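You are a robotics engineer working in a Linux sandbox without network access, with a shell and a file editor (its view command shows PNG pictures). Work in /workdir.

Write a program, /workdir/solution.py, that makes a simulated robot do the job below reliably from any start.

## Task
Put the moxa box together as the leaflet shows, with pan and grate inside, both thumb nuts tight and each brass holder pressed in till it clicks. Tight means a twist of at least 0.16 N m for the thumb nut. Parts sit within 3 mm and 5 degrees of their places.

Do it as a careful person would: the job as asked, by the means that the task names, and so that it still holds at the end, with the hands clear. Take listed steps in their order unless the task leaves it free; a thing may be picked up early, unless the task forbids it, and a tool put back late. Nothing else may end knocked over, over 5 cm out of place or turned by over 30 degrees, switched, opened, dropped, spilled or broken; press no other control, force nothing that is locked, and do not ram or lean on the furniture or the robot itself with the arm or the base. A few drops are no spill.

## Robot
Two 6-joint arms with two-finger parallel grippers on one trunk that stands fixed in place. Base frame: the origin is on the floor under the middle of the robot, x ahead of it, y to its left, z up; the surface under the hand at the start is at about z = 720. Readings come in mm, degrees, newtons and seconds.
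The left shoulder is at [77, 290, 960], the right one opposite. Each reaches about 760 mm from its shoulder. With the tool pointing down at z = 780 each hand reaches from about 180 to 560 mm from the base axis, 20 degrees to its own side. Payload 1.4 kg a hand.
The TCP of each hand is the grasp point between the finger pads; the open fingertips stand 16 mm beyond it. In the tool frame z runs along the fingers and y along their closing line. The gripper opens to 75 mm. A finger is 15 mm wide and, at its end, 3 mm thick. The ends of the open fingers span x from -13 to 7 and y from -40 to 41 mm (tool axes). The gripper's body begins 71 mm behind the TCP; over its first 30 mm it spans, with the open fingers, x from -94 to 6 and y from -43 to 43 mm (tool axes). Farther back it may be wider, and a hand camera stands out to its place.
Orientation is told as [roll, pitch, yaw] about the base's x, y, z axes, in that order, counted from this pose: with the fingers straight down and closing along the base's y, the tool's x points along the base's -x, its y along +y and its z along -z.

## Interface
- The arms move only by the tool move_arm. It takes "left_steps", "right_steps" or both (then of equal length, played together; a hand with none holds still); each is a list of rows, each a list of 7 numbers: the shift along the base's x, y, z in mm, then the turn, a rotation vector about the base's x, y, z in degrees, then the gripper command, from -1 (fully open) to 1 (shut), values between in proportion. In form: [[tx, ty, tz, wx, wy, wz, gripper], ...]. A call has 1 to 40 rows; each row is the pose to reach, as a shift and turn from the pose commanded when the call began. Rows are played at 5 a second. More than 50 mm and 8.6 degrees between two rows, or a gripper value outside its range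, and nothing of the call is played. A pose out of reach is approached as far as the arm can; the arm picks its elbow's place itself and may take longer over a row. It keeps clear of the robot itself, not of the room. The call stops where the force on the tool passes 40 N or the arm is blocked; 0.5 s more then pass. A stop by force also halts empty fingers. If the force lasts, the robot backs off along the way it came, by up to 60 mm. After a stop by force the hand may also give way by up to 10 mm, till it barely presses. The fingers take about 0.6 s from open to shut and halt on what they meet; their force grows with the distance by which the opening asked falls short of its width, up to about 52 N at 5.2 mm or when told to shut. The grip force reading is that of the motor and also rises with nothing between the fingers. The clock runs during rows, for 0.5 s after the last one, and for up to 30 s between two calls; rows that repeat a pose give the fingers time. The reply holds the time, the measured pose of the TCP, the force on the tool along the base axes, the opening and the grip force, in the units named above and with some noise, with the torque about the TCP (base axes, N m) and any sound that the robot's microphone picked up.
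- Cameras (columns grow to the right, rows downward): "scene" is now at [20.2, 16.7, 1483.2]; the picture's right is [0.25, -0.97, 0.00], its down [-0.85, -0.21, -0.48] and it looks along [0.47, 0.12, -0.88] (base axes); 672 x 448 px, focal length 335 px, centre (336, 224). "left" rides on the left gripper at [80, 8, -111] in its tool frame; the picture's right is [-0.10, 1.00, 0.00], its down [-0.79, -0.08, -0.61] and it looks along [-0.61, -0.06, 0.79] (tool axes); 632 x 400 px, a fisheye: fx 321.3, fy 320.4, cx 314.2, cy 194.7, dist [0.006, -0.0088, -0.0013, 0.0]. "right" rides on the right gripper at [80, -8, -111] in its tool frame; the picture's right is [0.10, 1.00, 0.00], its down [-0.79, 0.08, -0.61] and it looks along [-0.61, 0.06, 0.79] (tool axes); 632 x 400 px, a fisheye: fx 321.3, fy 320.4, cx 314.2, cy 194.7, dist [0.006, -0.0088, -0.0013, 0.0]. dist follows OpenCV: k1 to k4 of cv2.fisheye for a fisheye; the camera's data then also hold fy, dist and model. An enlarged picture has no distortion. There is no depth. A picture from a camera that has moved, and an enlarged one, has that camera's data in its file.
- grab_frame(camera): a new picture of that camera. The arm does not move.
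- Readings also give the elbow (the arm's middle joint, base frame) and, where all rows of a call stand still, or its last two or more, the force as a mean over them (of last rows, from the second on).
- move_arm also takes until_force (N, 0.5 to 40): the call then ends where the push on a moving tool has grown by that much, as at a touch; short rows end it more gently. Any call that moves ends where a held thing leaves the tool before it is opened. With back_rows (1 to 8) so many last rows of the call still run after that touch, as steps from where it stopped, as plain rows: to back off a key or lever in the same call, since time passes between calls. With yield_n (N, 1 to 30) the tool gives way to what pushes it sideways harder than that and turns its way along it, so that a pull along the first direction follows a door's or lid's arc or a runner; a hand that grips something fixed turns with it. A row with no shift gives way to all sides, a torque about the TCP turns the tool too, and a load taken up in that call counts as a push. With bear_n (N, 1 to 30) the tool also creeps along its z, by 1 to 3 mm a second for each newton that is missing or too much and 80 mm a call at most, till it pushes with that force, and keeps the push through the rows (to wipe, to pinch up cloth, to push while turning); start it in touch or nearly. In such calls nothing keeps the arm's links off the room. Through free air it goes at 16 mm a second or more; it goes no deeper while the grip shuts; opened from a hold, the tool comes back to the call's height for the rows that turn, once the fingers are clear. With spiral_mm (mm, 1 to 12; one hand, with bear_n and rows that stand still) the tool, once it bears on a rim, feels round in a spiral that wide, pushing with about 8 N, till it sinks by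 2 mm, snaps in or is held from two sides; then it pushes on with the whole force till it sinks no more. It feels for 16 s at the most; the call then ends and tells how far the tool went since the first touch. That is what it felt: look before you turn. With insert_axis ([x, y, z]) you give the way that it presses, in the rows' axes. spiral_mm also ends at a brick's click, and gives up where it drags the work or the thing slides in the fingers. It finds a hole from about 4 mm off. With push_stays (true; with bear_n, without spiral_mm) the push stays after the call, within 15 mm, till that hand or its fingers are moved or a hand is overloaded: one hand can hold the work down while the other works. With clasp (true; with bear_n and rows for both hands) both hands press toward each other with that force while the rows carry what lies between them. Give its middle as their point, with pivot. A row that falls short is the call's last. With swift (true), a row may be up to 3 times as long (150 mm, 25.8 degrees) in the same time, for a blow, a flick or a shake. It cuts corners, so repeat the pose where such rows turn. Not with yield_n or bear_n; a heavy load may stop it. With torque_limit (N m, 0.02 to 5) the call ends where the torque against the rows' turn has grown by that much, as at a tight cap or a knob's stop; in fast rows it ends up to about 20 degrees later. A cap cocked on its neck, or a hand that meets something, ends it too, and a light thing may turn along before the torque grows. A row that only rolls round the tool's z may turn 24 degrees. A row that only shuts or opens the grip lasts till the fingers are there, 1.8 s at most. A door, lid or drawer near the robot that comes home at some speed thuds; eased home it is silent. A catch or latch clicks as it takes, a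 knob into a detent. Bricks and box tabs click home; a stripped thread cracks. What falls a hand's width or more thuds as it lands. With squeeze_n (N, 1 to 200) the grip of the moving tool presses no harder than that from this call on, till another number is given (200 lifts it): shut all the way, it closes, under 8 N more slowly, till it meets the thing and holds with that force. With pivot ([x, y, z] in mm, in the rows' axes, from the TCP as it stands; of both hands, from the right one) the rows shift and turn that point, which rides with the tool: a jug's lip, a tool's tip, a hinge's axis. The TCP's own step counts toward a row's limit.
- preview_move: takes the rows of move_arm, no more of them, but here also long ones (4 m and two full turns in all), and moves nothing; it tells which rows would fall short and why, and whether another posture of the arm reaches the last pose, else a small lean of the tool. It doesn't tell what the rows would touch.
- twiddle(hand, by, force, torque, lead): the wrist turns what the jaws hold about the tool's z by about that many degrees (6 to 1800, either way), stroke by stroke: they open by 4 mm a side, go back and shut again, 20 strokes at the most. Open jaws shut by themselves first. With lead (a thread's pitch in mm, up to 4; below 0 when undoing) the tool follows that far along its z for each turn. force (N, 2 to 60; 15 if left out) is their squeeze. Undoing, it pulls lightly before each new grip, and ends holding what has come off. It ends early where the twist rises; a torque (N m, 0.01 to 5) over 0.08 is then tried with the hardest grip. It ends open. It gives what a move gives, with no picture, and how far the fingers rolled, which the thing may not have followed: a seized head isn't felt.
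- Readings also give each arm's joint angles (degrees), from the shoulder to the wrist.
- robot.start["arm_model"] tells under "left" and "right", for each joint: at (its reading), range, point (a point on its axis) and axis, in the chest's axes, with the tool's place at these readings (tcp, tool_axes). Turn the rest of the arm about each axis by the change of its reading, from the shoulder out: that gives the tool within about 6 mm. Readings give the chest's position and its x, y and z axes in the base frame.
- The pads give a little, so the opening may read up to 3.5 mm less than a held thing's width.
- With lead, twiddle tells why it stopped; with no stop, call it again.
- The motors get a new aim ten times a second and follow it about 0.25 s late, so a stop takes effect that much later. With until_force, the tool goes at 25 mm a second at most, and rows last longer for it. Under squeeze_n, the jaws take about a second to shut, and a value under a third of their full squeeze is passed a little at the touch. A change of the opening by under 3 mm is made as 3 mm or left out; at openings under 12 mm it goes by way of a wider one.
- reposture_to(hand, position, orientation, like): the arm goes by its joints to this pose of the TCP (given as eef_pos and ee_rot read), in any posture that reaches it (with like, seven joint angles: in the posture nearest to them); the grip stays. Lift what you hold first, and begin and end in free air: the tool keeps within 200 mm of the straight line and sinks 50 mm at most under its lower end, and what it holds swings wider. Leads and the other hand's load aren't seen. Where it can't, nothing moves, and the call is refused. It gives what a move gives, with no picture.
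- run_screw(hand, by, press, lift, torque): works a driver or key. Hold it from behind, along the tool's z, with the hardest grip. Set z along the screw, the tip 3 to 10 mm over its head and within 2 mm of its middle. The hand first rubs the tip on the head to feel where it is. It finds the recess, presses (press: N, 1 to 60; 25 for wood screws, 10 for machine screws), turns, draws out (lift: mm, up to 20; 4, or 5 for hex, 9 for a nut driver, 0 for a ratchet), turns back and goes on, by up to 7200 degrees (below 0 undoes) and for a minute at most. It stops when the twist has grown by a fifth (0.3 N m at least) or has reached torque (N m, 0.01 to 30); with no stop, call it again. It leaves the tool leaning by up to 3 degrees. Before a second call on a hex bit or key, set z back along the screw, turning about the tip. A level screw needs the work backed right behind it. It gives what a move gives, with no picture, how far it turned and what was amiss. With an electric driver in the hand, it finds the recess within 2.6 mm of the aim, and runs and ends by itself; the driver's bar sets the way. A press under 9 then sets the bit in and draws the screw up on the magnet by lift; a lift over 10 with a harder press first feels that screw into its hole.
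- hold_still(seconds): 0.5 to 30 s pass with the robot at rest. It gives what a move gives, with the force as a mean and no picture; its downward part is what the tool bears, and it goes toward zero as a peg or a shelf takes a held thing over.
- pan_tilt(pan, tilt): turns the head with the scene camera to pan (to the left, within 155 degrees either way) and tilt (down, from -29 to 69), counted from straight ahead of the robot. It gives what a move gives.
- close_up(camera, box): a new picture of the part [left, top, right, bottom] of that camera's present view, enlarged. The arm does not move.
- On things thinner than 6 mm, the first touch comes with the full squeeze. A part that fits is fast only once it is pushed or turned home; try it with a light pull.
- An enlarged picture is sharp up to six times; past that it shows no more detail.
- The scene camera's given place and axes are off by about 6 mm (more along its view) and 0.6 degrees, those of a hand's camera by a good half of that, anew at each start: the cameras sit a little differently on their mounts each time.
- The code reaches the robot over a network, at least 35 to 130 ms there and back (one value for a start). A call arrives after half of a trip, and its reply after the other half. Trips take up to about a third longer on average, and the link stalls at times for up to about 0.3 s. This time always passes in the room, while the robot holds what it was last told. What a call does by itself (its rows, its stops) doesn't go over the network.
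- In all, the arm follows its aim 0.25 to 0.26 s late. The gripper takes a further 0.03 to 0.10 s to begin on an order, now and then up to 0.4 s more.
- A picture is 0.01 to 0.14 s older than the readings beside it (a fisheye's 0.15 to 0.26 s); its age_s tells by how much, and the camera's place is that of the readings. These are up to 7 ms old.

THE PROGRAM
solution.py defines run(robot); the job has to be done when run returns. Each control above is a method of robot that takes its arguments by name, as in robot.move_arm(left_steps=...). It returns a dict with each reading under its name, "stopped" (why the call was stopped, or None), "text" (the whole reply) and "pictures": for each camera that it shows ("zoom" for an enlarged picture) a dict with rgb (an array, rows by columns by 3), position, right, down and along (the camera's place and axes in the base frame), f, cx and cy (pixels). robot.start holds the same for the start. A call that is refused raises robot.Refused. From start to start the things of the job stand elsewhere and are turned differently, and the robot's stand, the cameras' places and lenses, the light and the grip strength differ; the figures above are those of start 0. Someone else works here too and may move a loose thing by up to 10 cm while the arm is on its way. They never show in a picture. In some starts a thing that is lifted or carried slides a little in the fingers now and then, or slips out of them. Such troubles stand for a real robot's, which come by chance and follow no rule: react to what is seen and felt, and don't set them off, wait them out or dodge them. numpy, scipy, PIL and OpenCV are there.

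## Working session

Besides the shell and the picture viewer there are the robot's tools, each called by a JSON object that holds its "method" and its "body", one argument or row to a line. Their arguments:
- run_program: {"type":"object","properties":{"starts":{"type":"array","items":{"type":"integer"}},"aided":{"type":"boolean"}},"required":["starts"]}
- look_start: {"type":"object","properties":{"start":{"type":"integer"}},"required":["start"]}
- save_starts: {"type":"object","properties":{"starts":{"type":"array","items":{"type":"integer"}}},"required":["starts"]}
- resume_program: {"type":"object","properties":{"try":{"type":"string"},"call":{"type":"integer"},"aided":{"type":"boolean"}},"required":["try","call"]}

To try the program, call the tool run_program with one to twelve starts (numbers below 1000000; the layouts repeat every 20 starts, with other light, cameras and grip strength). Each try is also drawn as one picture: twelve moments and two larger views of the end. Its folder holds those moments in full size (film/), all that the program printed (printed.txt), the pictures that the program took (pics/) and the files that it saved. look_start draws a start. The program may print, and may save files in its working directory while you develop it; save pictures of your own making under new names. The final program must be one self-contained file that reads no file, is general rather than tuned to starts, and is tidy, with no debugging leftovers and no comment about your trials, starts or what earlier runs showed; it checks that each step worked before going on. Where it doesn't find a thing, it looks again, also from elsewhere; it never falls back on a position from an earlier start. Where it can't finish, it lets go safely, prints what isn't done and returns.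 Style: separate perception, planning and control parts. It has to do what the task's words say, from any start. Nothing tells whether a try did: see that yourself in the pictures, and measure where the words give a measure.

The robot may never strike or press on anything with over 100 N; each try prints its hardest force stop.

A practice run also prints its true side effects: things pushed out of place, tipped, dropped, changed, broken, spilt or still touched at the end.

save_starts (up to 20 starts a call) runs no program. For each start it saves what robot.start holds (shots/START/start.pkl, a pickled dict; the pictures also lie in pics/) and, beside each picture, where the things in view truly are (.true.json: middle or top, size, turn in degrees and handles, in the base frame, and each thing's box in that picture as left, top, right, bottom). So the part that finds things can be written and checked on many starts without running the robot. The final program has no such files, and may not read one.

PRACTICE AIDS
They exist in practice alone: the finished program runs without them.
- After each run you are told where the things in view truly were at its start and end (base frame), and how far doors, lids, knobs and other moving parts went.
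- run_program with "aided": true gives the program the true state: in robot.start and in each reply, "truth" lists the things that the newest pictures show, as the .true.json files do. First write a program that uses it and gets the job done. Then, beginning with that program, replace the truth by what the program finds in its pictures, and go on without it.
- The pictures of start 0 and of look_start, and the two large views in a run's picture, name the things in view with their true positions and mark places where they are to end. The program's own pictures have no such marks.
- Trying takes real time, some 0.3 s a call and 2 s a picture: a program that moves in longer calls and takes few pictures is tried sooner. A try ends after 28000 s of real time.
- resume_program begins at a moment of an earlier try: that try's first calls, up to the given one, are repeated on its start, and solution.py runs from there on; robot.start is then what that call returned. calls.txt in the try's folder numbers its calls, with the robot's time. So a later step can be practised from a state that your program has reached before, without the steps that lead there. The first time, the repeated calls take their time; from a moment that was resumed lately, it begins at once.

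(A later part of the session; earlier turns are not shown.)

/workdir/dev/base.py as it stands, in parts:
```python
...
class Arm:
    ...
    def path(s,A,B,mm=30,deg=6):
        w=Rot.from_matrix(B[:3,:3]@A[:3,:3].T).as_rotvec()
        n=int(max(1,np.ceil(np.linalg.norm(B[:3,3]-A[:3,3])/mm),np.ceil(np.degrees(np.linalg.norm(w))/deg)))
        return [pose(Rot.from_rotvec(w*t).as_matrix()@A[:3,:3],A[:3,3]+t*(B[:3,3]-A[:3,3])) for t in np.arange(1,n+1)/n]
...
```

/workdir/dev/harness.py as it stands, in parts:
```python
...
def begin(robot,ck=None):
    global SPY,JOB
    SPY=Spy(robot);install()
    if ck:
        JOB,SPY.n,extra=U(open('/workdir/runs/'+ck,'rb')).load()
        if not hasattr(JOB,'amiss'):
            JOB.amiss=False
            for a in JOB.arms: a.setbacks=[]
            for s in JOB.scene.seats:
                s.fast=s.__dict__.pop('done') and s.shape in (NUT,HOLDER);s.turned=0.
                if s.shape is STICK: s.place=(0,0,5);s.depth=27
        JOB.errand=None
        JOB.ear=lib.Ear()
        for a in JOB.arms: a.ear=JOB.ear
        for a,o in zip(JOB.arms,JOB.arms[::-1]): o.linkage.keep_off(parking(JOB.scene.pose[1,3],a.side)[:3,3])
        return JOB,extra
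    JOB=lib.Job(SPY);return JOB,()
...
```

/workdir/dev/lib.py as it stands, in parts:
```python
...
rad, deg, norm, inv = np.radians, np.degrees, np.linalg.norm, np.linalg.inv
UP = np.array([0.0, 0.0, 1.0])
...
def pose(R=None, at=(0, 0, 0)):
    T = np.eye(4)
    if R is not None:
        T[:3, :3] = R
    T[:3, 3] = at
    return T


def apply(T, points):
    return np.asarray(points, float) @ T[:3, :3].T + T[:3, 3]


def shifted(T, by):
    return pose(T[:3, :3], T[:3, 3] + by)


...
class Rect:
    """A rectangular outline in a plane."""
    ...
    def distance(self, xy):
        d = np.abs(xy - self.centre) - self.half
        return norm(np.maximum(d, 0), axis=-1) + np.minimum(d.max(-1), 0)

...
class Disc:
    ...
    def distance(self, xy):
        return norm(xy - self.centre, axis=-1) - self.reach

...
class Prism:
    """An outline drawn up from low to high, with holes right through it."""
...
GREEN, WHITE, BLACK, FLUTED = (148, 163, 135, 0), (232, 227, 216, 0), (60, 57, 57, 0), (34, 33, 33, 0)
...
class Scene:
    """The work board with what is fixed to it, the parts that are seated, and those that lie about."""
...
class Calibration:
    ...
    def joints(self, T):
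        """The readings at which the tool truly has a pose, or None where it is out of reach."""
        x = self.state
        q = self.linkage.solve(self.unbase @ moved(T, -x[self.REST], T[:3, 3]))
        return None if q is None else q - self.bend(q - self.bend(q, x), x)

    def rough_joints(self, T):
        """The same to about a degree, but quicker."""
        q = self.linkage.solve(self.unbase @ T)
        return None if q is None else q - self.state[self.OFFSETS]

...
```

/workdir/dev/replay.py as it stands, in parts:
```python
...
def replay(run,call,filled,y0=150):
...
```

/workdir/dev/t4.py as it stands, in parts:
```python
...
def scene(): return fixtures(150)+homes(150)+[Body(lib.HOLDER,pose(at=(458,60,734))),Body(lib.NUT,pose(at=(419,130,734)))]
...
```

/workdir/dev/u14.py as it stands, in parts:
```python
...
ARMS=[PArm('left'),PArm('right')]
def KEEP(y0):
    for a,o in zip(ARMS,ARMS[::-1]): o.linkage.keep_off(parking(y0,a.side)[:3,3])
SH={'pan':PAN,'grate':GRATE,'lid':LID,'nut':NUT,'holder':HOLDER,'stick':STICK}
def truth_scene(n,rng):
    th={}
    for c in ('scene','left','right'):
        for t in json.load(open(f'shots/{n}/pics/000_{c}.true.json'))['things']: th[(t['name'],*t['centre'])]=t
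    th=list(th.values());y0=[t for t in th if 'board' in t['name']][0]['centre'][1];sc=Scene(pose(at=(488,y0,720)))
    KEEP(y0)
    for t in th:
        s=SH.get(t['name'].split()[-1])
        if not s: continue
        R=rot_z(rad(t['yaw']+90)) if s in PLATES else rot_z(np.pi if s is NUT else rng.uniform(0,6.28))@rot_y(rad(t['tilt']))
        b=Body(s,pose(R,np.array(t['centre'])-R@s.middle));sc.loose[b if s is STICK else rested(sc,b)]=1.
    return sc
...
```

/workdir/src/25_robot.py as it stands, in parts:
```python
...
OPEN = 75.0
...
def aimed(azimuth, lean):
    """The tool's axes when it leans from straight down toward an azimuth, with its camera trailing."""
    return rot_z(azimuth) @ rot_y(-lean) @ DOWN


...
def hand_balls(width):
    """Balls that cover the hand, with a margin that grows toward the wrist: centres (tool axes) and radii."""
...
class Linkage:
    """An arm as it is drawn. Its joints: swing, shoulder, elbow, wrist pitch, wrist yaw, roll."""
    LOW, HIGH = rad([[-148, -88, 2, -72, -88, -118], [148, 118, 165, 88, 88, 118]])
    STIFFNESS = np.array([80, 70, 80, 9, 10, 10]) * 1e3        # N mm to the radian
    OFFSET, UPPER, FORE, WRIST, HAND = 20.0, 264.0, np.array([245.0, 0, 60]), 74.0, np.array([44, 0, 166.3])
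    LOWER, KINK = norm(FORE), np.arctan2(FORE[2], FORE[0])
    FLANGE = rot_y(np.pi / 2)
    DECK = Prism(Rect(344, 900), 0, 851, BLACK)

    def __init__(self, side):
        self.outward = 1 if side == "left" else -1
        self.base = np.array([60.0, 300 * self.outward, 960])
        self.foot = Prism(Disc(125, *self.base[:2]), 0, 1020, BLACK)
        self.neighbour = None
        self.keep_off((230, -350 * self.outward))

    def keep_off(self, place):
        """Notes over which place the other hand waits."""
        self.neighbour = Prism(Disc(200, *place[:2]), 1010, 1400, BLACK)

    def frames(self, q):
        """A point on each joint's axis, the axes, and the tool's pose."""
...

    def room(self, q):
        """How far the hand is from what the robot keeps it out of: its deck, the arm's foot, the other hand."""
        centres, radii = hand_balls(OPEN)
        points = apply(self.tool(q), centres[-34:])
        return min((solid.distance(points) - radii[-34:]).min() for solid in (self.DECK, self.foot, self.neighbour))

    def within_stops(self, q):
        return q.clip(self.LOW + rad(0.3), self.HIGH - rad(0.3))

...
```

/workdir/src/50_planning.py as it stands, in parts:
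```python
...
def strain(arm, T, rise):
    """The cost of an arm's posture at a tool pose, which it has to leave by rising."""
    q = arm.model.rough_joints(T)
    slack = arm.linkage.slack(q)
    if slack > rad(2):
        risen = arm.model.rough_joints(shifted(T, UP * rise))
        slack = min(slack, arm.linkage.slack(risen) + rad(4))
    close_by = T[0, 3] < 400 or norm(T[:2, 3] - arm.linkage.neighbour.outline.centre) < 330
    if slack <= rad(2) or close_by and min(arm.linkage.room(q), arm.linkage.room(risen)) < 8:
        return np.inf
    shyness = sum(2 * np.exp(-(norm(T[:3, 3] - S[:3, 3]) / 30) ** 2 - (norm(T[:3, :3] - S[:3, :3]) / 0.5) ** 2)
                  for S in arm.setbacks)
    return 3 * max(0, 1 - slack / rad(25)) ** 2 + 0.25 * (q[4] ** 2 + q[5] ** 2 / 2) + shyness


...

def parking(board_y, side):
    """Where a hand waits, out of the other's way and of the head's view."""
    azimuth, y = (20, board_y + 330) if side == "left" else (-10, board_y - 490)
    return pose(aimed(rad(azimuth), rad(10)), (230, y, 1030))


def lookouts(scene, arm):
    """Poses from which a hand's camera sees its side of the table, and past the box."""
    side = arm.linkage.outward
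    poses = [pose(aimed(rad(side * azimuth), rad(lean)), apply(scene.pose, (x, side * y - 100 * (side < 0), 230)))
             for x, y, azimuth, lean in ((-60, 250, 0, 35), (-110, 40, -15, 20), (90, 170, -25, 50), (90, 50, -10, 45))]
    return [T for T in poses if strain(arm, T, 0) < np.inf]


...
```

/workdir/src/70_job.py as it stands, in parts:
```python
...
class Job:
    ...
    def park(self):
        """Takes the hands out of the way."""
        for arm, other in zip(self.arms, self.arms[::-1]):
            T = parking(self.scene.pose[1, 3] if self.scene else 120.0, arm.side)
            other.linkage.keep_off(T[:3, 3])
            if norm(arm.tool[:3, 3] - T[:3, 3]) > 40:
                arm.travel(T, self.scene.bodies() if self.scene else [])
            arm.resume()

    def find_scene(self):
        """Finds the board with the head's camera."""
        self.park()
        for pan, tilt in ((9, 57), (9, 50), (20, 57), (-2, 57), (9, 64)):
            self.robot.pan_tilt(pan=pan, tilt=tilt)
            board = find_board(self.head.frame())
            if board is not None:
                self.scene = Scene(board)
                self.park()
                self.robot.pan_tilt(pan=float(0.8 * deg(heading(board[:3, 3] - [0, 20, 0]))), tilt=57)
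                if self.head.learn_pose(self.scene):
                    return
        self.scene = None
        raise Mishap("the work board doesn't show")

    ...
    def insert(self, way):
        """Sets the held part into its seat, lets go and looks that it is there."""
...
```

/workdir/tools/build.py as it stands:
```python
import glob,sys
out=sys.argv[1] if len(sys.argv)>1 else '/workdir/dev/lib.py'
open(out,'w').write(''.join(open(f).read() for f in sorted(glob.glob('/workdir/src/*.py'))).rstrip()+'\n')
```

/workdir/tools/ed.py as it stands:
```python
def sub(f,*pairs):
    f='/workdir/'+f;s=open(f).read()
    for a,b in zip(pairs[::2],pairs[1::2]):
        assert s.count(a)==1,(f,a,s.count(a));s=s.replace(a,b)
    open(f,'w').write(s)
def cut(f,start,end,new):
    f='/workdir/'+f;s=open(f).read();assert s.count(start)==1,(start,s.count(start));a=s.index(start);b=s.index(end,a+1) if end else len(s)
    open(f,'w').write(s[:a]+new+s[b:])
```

```bash
cd /workdir && (cd /workdir && time python3 dev/u14.py $(seq 0 19) > /tmp/plan_before.txt) 2>&1 | grep real; python3 - <<'EOF'
import sys; sys.path.insert(0,'tools')
from ed import *
sub('src/25_robot.py','''    DECK = Prism(Rect(344, 900), 0, 851, BLACK)
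''','''    DECK = Prism(Rect(344, 900), 0, 851, BLACK)
    GIRTH = 80.0                # how far the arm stands out round its joints, with a margin
''','''        self.neighbour = None
''','''        self.neighbour = self.booth = None
''')
cut('src/25_robot.py','    def room(self, q):','    def within_stops','''    def room(self, q):
        """How far the arm is from the booth's walls, and the hand from the deck, the arm's foot and the other hand."""
        (joints, _, T), (centres, radii) = self.frames(q), hand_balls(OPEN)
        points = apply(T, centres[-34:])
        return min(self.booth.distance(joints[2:5]).min() - self.GIRTH if self.booth else np.inf,
                   *[(solid.distance(points) - radii[-34:]).min() for solid in (self.DECK, self.foot, self.neighbour)])

''')
cut('src/50_planning.py','''    q = arm.model.rough_joints(T)
    slack''','    shyness =','''    q, linkage = arm.model.rough_joints(T), arm.linkage
    if linkage.slack(q) <= rad(2):
        return np.inf
    risen = arm.model.rough_joints(shifted(T, UP * rise))
    slack = min(linkage.slack(q), linkage.slack(risen) + rad(4))
    hemmed_in = T[0, 3] < 400 or q[0] * linkage.outward > 0 or norm(T[:2, 3] - linkage.neighbour.outline.centre) < 330
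    if slack <= rad(2) or hemmed_in and min(linkage.room(q), linkage.room(risen)) < 8:
        return np.inf
''')
sub('src/70_job.py','''            T = parking(self.scene.pose[1, 3] if self.scene else 120.0, arm.side)
''','''            T = parking(self.scene, arm.side)
''','''                self.scene = Scene(board)
''','''                self.scene = Scene(board)
                for arm in self.arms:
                    arm.linkage.booth = self.scene.booth
''')
cut('src/50_planning.py','def parking(','def lookouts','''def parking(scene, side):
    """Where a hand waits, out of the other's way and of the head's view: beside the board, once that is found."""
    azimuth, beside, at_first = (20, 330, 450) if side == "left" else (-10, -490, -315)
    return pose(aimed(rad(azimuth), rad(10)), (230, scene.pose[1, 3] + beside if scene else at_first, 1030))


''')
sub('dev/u14.py','''    for a,o in zip(ARMS,ARMS[::-1]): o.linkage.keep_off(parking(y0,a.side)[:3,3])''','''    sc=Scene(pose(at=(488,y0,720)))
    for a,o in zip(ARMS,ARMS[::-1]): o.linkage.keep_off(parking(sc,a.side)[:3,3]);o.linkage.booth=sc.booth''')
sub('dev/harness.py','o.linkage.keep_off(parking(JOB.scene.pose[1,3],a.side)[:3,3])','o.linkage.keep_off(parking(JOB.scene,a.side)[:3,3]);o.linkage.booth=JOB.scene.booth')
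sub('dev/replay.py','parking(y0,a.side)','parking(Scene(pose(at=(488,y0,720))),a.side)')
EOF
python3 tools/build.py; (time python3 dev/u14.py $(seq 0 19) > /tmp/plan_after.txt) 2>&1 | grep real; diff <(sed 's/^ *[0-9.]*s//' /tmp/plan_before.txt) <(sed 's/^ *[0-9.]*s//' /tmp/plan_after.txt) | cut -c1-140; grep -c NONE /tmp/plan_after.txt
```

```text
real	3m33.837s
real	4m7.075s
0
```

```bash
cd /workdir; cat solution.py; python3 tools/build.py; wc -l src/*.py; cat dev/harness.py; cat dev/brief.sh
```

```text
import sys; sys.path.insert(0,'/workdir/dev'); import harness as H
from harness import *
import glob
def run(robot):
    job,_=H.begin(robot,'044_start302/'+os.path.basename(glob.glob('/workdir/runs/044_start302/ck_*_2.pkl')[0]))
    L,R=job.arms;L.read(robot.start);L.commanded=L.joints;L.opening=0.
    say('left tool',L.tool[:3,3],job.scene.box.pose[:3,3])
    T=pose(aimed(rad(50),rad(62)),(430,60,830))
    R.travel(T,job.scene.bodies(),75)
    w=R.camera.frame();R.camera.zoom(w,np.array([job.scene.box.middle+[0,s*110,60] for s in(-1,1)]),3)
    w=job.head.frame();job.head.zoom(w,job.scene.box.skin,4)
    def mv(rows):
        r=H.SPY.move_arm(left_steps=rows);say(r['left_eef_pos'],r['left_ee_rot'],r['left_contact_force'],r['left_width'],r['stopped'])
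    mv([[0,0,0,0,0,0,0.03]]*4)
    w=R.camera.frame();R.camera.zoom(w,np.array([job.scene.box.middle+[0,s*110,60] for s in(-1,1)]),3)
    print('-'*900)
    15 src/00_head.py
   345 src/10_geometry.py
   184 src/20_kit.py
   124 src/25_robot.py
   244 src/30_fit.py
   175 src/35_calibration.py
   274 src/40_survey.py
    72 src/45_inspect.py
   406 src/50_planning.py
   191 src/60_control.py
   247 src/65_skills.py
   232 src/70_job.py
  2509 total
"""dev only: logging, overlays, checkpoints"""
import sys,os,time,pickle,io,traceback; sys.path.insert(0,'/workdir/dev')
import lib
from util import *
class Spy:
    def __init__(s,robot,n0=0):
        s.r=robot;s.n=n0;s.start=robot.start;s.Refused=robot.Refused;s.truth=[];s.t=robot.start.get('time',0);s.log=open('calls.log','w')
    def __getattr__(s,name):
        f=getattr(s.r,name)
        def g(**k):
            r=f(**k);s.n+=1;s.t=r.get('time',s.t)
            if r.get('truth'): s.truth=r['truth']['things'] if isinstance(r['truth'],dict) else r['truth']
            h='left' if 'left_steps' in k else 'right' if 'right_steps' in k else None
            if h:
                txt=[l for l in r['text'].split('\n') if l.strip() and not l.startswith(('left_','right_','time','chest','head pan','left joints','right joints'))]
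                print(s.n,f't{s.t:.1f}',h,len(k[h+'_steps']),{a:b for a,b in k.items() if 'steps' not in a},r[h+'_eef_pos'],r[h+'_ee_rot'],'F',r[h+'_contact_force'],'M',r[h+'_wrist_torque'],'w',r[h+'_width'],r[h+'_finger_force'],r['stopped'] or '',*txt,file=s.log,flush=True)
            else: print(s.n,name,k,file=s.log,flush=True)
            return r
        return g
SPY=None;JOB=None;K=[0]
def say(*a):
    print(f'[{SPY.n} t{SPY.t:.0f}]',*a,flush=True);print('#',*a,file=SPY.log,flush=True)
def true_err(b):
    key=b.shape.name.split()[-1];tr=SPY.truth
    bd=[t for t in tr if t['name'].endswith('board')]
    if bd: JOB.y0=bd[0]['centre'][1]
    c=[t for t in tr if t['name'].split()[-1]==key]
    if not c or not hasattr(JOB,'y0'): return '?'
    W=pose(at=(488,JOB.y0,720))@inv(JOB.scene.pose);p=apply(W,b.middle);t=min(c,key=lambda t:norm(p-t['centre']))
    return f"err{(p-t['centre']).round(1)} tilt {deg(b.tilt):.1f}/{t['tilt']} yaw {deg(heading((W@b.pose)[:3,0]))-90:.1f}/{t['yaw']}"
def true_of(b):
    key=b.shape.name.split()[-1];c=[t for t in SPY.truth if t['name'].split()[-1]==key]
    if not c or not hasattr(JOB,'y0'): return None
    W=JOB.scene.pose@inv(pose(at=(488,JOB.y0,720)));t=min(c,key=lambda t:norm(b.middle-apply(W,t['centre'])));return apply(W,t['centre']),t['tilt']
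def keep(tag,views,*rest):
    import copy;os.makedirs('fits',exist_ok=True);vs=[]
    for v in views:
        v=copy.copy(v);v.rgb=cv2.imencode('.png',v.rgb.astype(np.uint8))[1];v.hidden=cv2.imencode('.png',v.hidden)[1];v.tones=None;vs.append(v)
    P(open(f'fits/{SPY.n:04d}_{K[0]}_{tag}.pkl','wb')).dump((vs,*rest))
def unkeep(f):
    vs,*rest=U(open(f,'rb')).load()
    for v in vs: v.rgb=cv2.imdecode(v.rgb,1).astype(np.float32);v.hidden=cv2.imdecode(v.hidden,0);v.tones=cv2.GaussianBlur(v.rgb@TONES,(0,0),0.7)
    return (vs,*rest)
def snap(view,bodies,others,tag):
    K[0]+=1;os.makedirs('ov',exist_ok=True)
    draw(view,bodies,others,k=1 if not view.fisheye else 2,name=f'ov/{SPY.n:04d}_{K[0]}_{tag}.jpg')
def wrap_(obj,name,after):
    f=getattr(obj,name);f=getattr(f,'orig',f)
    def g(*a,**k):
        r=f(*a,**k);after(r,*a,**k);return r
    g.orig=f;setattr(obj,name,g)
LAST={}
def install():
    def fb(r,views,body,others,*a,**k): LAST.update(fit=r,views=views,body=body,others=others,args=a)
    wrap_(lib,'fit_body',fb)
    def shown(tag):
        def after(r,*a,**k):
            if tag=='find' and r: LAST['fit']=lib.fit_body.orig(LAST['views'],r,LAST['others'],spreads(.05,.05),1,1);LAST['body']=a[3]
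            if tag=='held' and r: A=LAST['args'];LAST['fit']=lib.fit_body.orig(LAST['views'],r,LAST['others'],spreads(.05,.05),1,1);LAST['body']=a[1].load
            f=LAST['fit'];b=LAST['body'].at(f.pose);d=step_between(LAST['body'].pose,f.pose,b.middle)
            say(tag,b.shape.name,'OK' if r else 'FAIL',f'm{f.match:.2f} n{f.count:.0f} moved',d[:3].round(1),deg(d[3:]).round(1),true_err(b))
            snap(LAST['views'][0],[b],LAST['others'],tag);keep(tag,LAST['views'],LAST['body'],LAST['others'],LAST['args'],true_of(b))
        return after
    wrap_(lib,'find_again',shown('find'));wrap_(lib,'see_held',shown('held'));wrap_(lib,'see_seated',shown('seated'))
    wrap_(lib.Arm,'settle',lambda r,arm,*a,**k:say('settle',r[:3].round(1),deg(r[3:]).round(1),'lag',deg(arm.lag).round(1)))
    wrap_(lib.HandCamera,'learn_pose',lambda r,cam,views,scene,held=None:(say('pose',r,'rest',cam.model.state[22:25].round(1),deg(cam.model.state[25:]).round(2)),r or snap(views[0],scene.fixtures,scene.bodies(*scene.fixtures),'pose')))
    from u14 import show
    lib.print=lambda *a:say('MISHAP',*a)
    wrap_(lib,'lower',lambda r,arm,T,*a:say('lower short',round(r,1),(T[:2,3]-arm.tool[:2,3]).round(1)))
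    wrap_(lib,'next_feel',lambda r,m:m and say('missed',m[-1][:2].round(1),'next',r[:2]))
    wrap_(lib,'still_there',lambda r,sc,v,b,l:(not r or b in sc.seated) and say('still',r,b.shape.name,b.middle.round(),round(LAST['fit'].match,2)))
    wrap_(lib,'press',lambda r,sc,w:say('press',True,w.arm.width));wrap_(lib,'to_press',lambda r,*a:say('PRESS',r and (r.arm.side,round(deg(heading(-r.pick.tool[:3,0]))),round(deg(angle_between(r.pick.tool[:3,2],-UP))),round(r.toil,1))))
    wrap_(lib,'twist_firmly',lambda r,way,sw:say('firm',r[0]>lib.FIRM_TWIST,round(deg(r[1])),round(r[0],2)))
    wrap_(lib,'to_turn',lambda r,*a:say('TURN',r and show(r),r and round(deg(r.turn_to(r.drop.tool)))))
    wrap_(lib,'survey',lambda r,sc,h:say('survey',len(sc.loose),[f'{b.shape.name[-4:]}{b.middle[:2].round()}t{deg(b.tilt):.0f}:{m:.2f}' for b,m in sc.loose.items() if m<lib.SURE]))
    wrap_(lib.Job,'fill',lambda r,job,seat:(say('FILLED' if r else 'GAVE UP',seat.shape.name),save(str(job.scene.seats.index(seat)))))
    wrap_(lib,'next_transfer',lambda r,*a:say('PLAN',show(r) if r else None))
NAMES={id(v):k for k,v in vars(lib).items() if isinstance(v,(lib.Shape,))}
class P(pickle.Pickler):
    def persistent_id(s,o): return 'robot' if o is SPY else NAMES.get(id(o))
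class U(pickle.Unpickler):
    def persistent_load(s,k): return SPY if k=='robot' else getattr(lib,k)
def save(tag,*extra):
    for a in JOB.arms: a.reply={k:v for k,v in a.reply.items() if k!='pictures'}
    P(open(f'ck_{SPY.n}_{tag}.pkl','wb')).dump((JOB,SPY.n,extra));say('CHECKPOINT',tag)
def whole(robot,ck=None,first=0,last=99):
    job,_=begin(robot,ck)
    try:
        if not ck: job.get_bearings();save('b')
        if all(job.fill(s) for s in job.scene.seats[first:last] if not s.done) and last==99: say('LAST LOOK',job.last_look())
        job.withdraw()
        say('RESULT',[int(s.done) for s in job.scene.seats])
    except Exception: say('CRASH',traceback.format_exc())
    pass
def begin(robot,ck=None):
    global SPY,JOB
    SPY=Spy(robot);install()
    if ck:
        JOB,SPY.n,extra=U(open('/workdir/runs/'+ck,'rb')).load()
        if not hasattr(JOB,'amiss'):
            JOB.amiss=False
            for a in JOB.arms: a.setbacks=[]
            for s in JOB.scene.seats:
                s.fast=s.__dict__.pop('done') and s.shape in (NUT,HOLDER);s.turned=0.
                if s.shape is STICK: s.place=(0,0,5);s.depth=27
        JOB.errand=None
        JOB.ear=lib.Ear()
        for a in JOB.arms: a.ear=JOB.ear
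        for a,o in zip(JOB.arms,JOB.arms[::-1]): o.linkage.keep_off(parking(JOB.scene,a.side)[:3,3]);o.linkage.booth=JOB.scene.booth
        return JOB,extra
    JOB=lib.Job(SPY);return JOB,()
def stress(robot,which,ck=None,seed=None,lo=0.,hi=1.):
    """drops each part once on purpose, on its way to the seat; nuts are not tightened"""
    job,_=begin(robot,ck)
    rng=np.random.default_rng(seed if seed is not None else int(abs(robot.start['left_eef_pos'][0])*1000+abs(robot.start['right_eef_pos'][2])*10))
    todo={'n':0};travel=lib.Arm.travel
    def drop_travel(arm,T,bodies,opening=None):
        if not(arm.held and todo['n'] and job.errand and job.errand.seat): return travel(arm,T,bodies,opening)
        todo['n']-=1
        path=arm.through(route(arm,arm.command(T)-arm.lag,arm.width,bodies));f=rng.uniform(lo,hi);k=max(1,int(len(path)*f))
        arm.run(path[:k]);p=arm.load.middle;arm.run([path[k-1]]*3,arm.width+8);arm.run([path[k-1]]*5,0)
        say('DROPPED',arm.held.shape.name,round(f,2),p.round(),arm.reply.get('heard'));raise Mishap('forced drop')
    lib.Arm.travel=drop_travel
    fin=lib.Job.finish
    def finish(j,seat):
        if seat.shape is NUT: seat.fast=False;seat.__class__=type('S',(lib.Seat,),{'done':property(lambda s:bool(s.part))})
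        else: fin(j,seat)
    lib.Job.finish=finish
    globals()['save']=lambda *a:None
    try:
        if not ck: job.get_bearings()
        out=[]
        for i,s in enumerate(job.scene.seats):
            if i not in which and not (i in (1,2) and max(which)>2): continue
            todo['n']=int(i in which);ok=job.fill(s) if not s.host or s.host.part else None;out.append((i,ok))
            if not ok:
                job.withdraw();job.amiss=False;job.robot.grab_frame(camera='scene');say('TRUTH',[(t['name'][-6:],t['centre'],t['tilt']) for t in SPY.truth if t['name'].split()[-1]==s.shape.name.split()[-1]])
                if s.shape in PLATES: break
        job.withdraw();say('RESULT',[i for i,ok in out if not ok])
    except Exception: say('CRASH',traceback.format_exc())
    print('-'*1500)
def watch_lid():
    """after each move near the box: where lid and box truly are, and how they show in a head zoom"""
    raw=SPY.r;sc=JOB.scene;v=JOB.head.placed(View(raw.grab_frame(camera='scene')['pictures']['scene']))
    px=v.project(sc.goal(sc.seats[2]).skin);mid=(px.min(0)+px.max(0))/2;sz=np.array([120,80]);box=[int(a) for a in np.r_[mid-sz/2,mid+sz/2]]
    c=sc.goal(sc.seats[2]).middle;st={}
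    def now():
        r=raw.close_up(camera='scene',box=box);tr=r['truth']['things'] if isinstance(r['truth'],dict) else r['truth'];out=[];o=np.array([568,round(c[1]/50)*50,0])
        for t in tr:
            if t['name'] in('moxa box lid','moxa box','thumb nut') and t['centre'][2]>770: out.append(f"{t['name'][-3:]} {np.array(t['centre'])-o} t{t['tilt']}"+(f" yaw {t['yaw']}" if 'nut' not in t['name'] else ''))
        v=JOB.head.placed(View(r['pictures']['zoom']));v.hidden[:]=0;b=sc.goal(sc.seats[2])
        ft=fit_body([v],b,sc.bodies(sc.seats[2].part),spreads([2,2,.02],[.02,.02,1]),3,4);d=step_between(b.pose,ft.pose,b.middle)
        say('LID',d[:2].round(1),round(deg(d[5]),2),'m%.2f'%ft.match,*out)
    now()
    play=getattr(lib.Arm.play,'orig',lib.Arm.play)
    def g(arm,*a,**k):
        r=play(arm,*a,**k)
        if norm(arm.tool[:3,3]-c)<170: now()
        return r
    g.orig=play;lib.Arm.play=g
def lidrun(robot,ck,first,last):
    job,_=begin(robot,ck)
    try:
        watch_lid()
        for s in job.scene.seats[first:last]: job.fill(s)
        job.withdraw();say('RESULT',[int(s.done) for s in job.scene.seats])
    except Exception: say('CRASH',traceback.format_exc())
    print('-'*1500)
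def nutrun(robot,ck,first=3,last=5):
    """logs the nut's true yaw against the twist that is read, and tightens each nut a second time"""
    job,_=begin(robot,ck);raw=SPY.r;st={}
    try:
        if not ck: job.get_bearings()
        def yaw(p):
            r=raw.grab_frame(camera='scene');tr=r['truth']['things'] if isinstance(r['truth'],dict) else r['truth']
            if not any(t['name']=='thumb nut' and norm(p-t['centre'])<40 for t in tr):
                r=raw.grab_frame(camera='left');tr=r['truth']['things'] if isinstance(r['truth'],dict) else r['truth']
            return next((t['yaw'] for t in tr if t['name']=='thumb nut' and norm(p-t['centre'])<40),None)
        wrap_(lib.Arm,'twist',lambda r,arm,about:say('TW',round(r,2),yaw(about),arm.width))
        for s in job.scene.seats[first:last]:
            job.fill(s)
            if s.shape is NUT: say('AGAIN');s.fast=False;job.fill(s)
        job.withdraw();say('RESULT',[int(s.done) for s in job.scene.seats])
    except Exception: say('CRASH',traceback.format_exc())
    print('-'*1500)
#!/bin/bash
# brief.sh RUN : the unusual lines of each start
for d in /workdir/runs/$1*; do echo "=== $(basename $d) $(grep -c '' $d/printed.txt) lines; $(grep -E 'RESULT' $d/printed.txt)"; grep -E "MISHAP|DROPPED|TRUTH|missed|GAVE|firm|FAIL|CRASH|press False|still False|PLAN None|board az|pose False|Error" $d/printed.txt | cut -c1-150; grep -h "heard" $d/calls.log | grep -v "heard: snap" | awk '{print "   call",$1,$2,$(NF-1),$NF}'; done
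```

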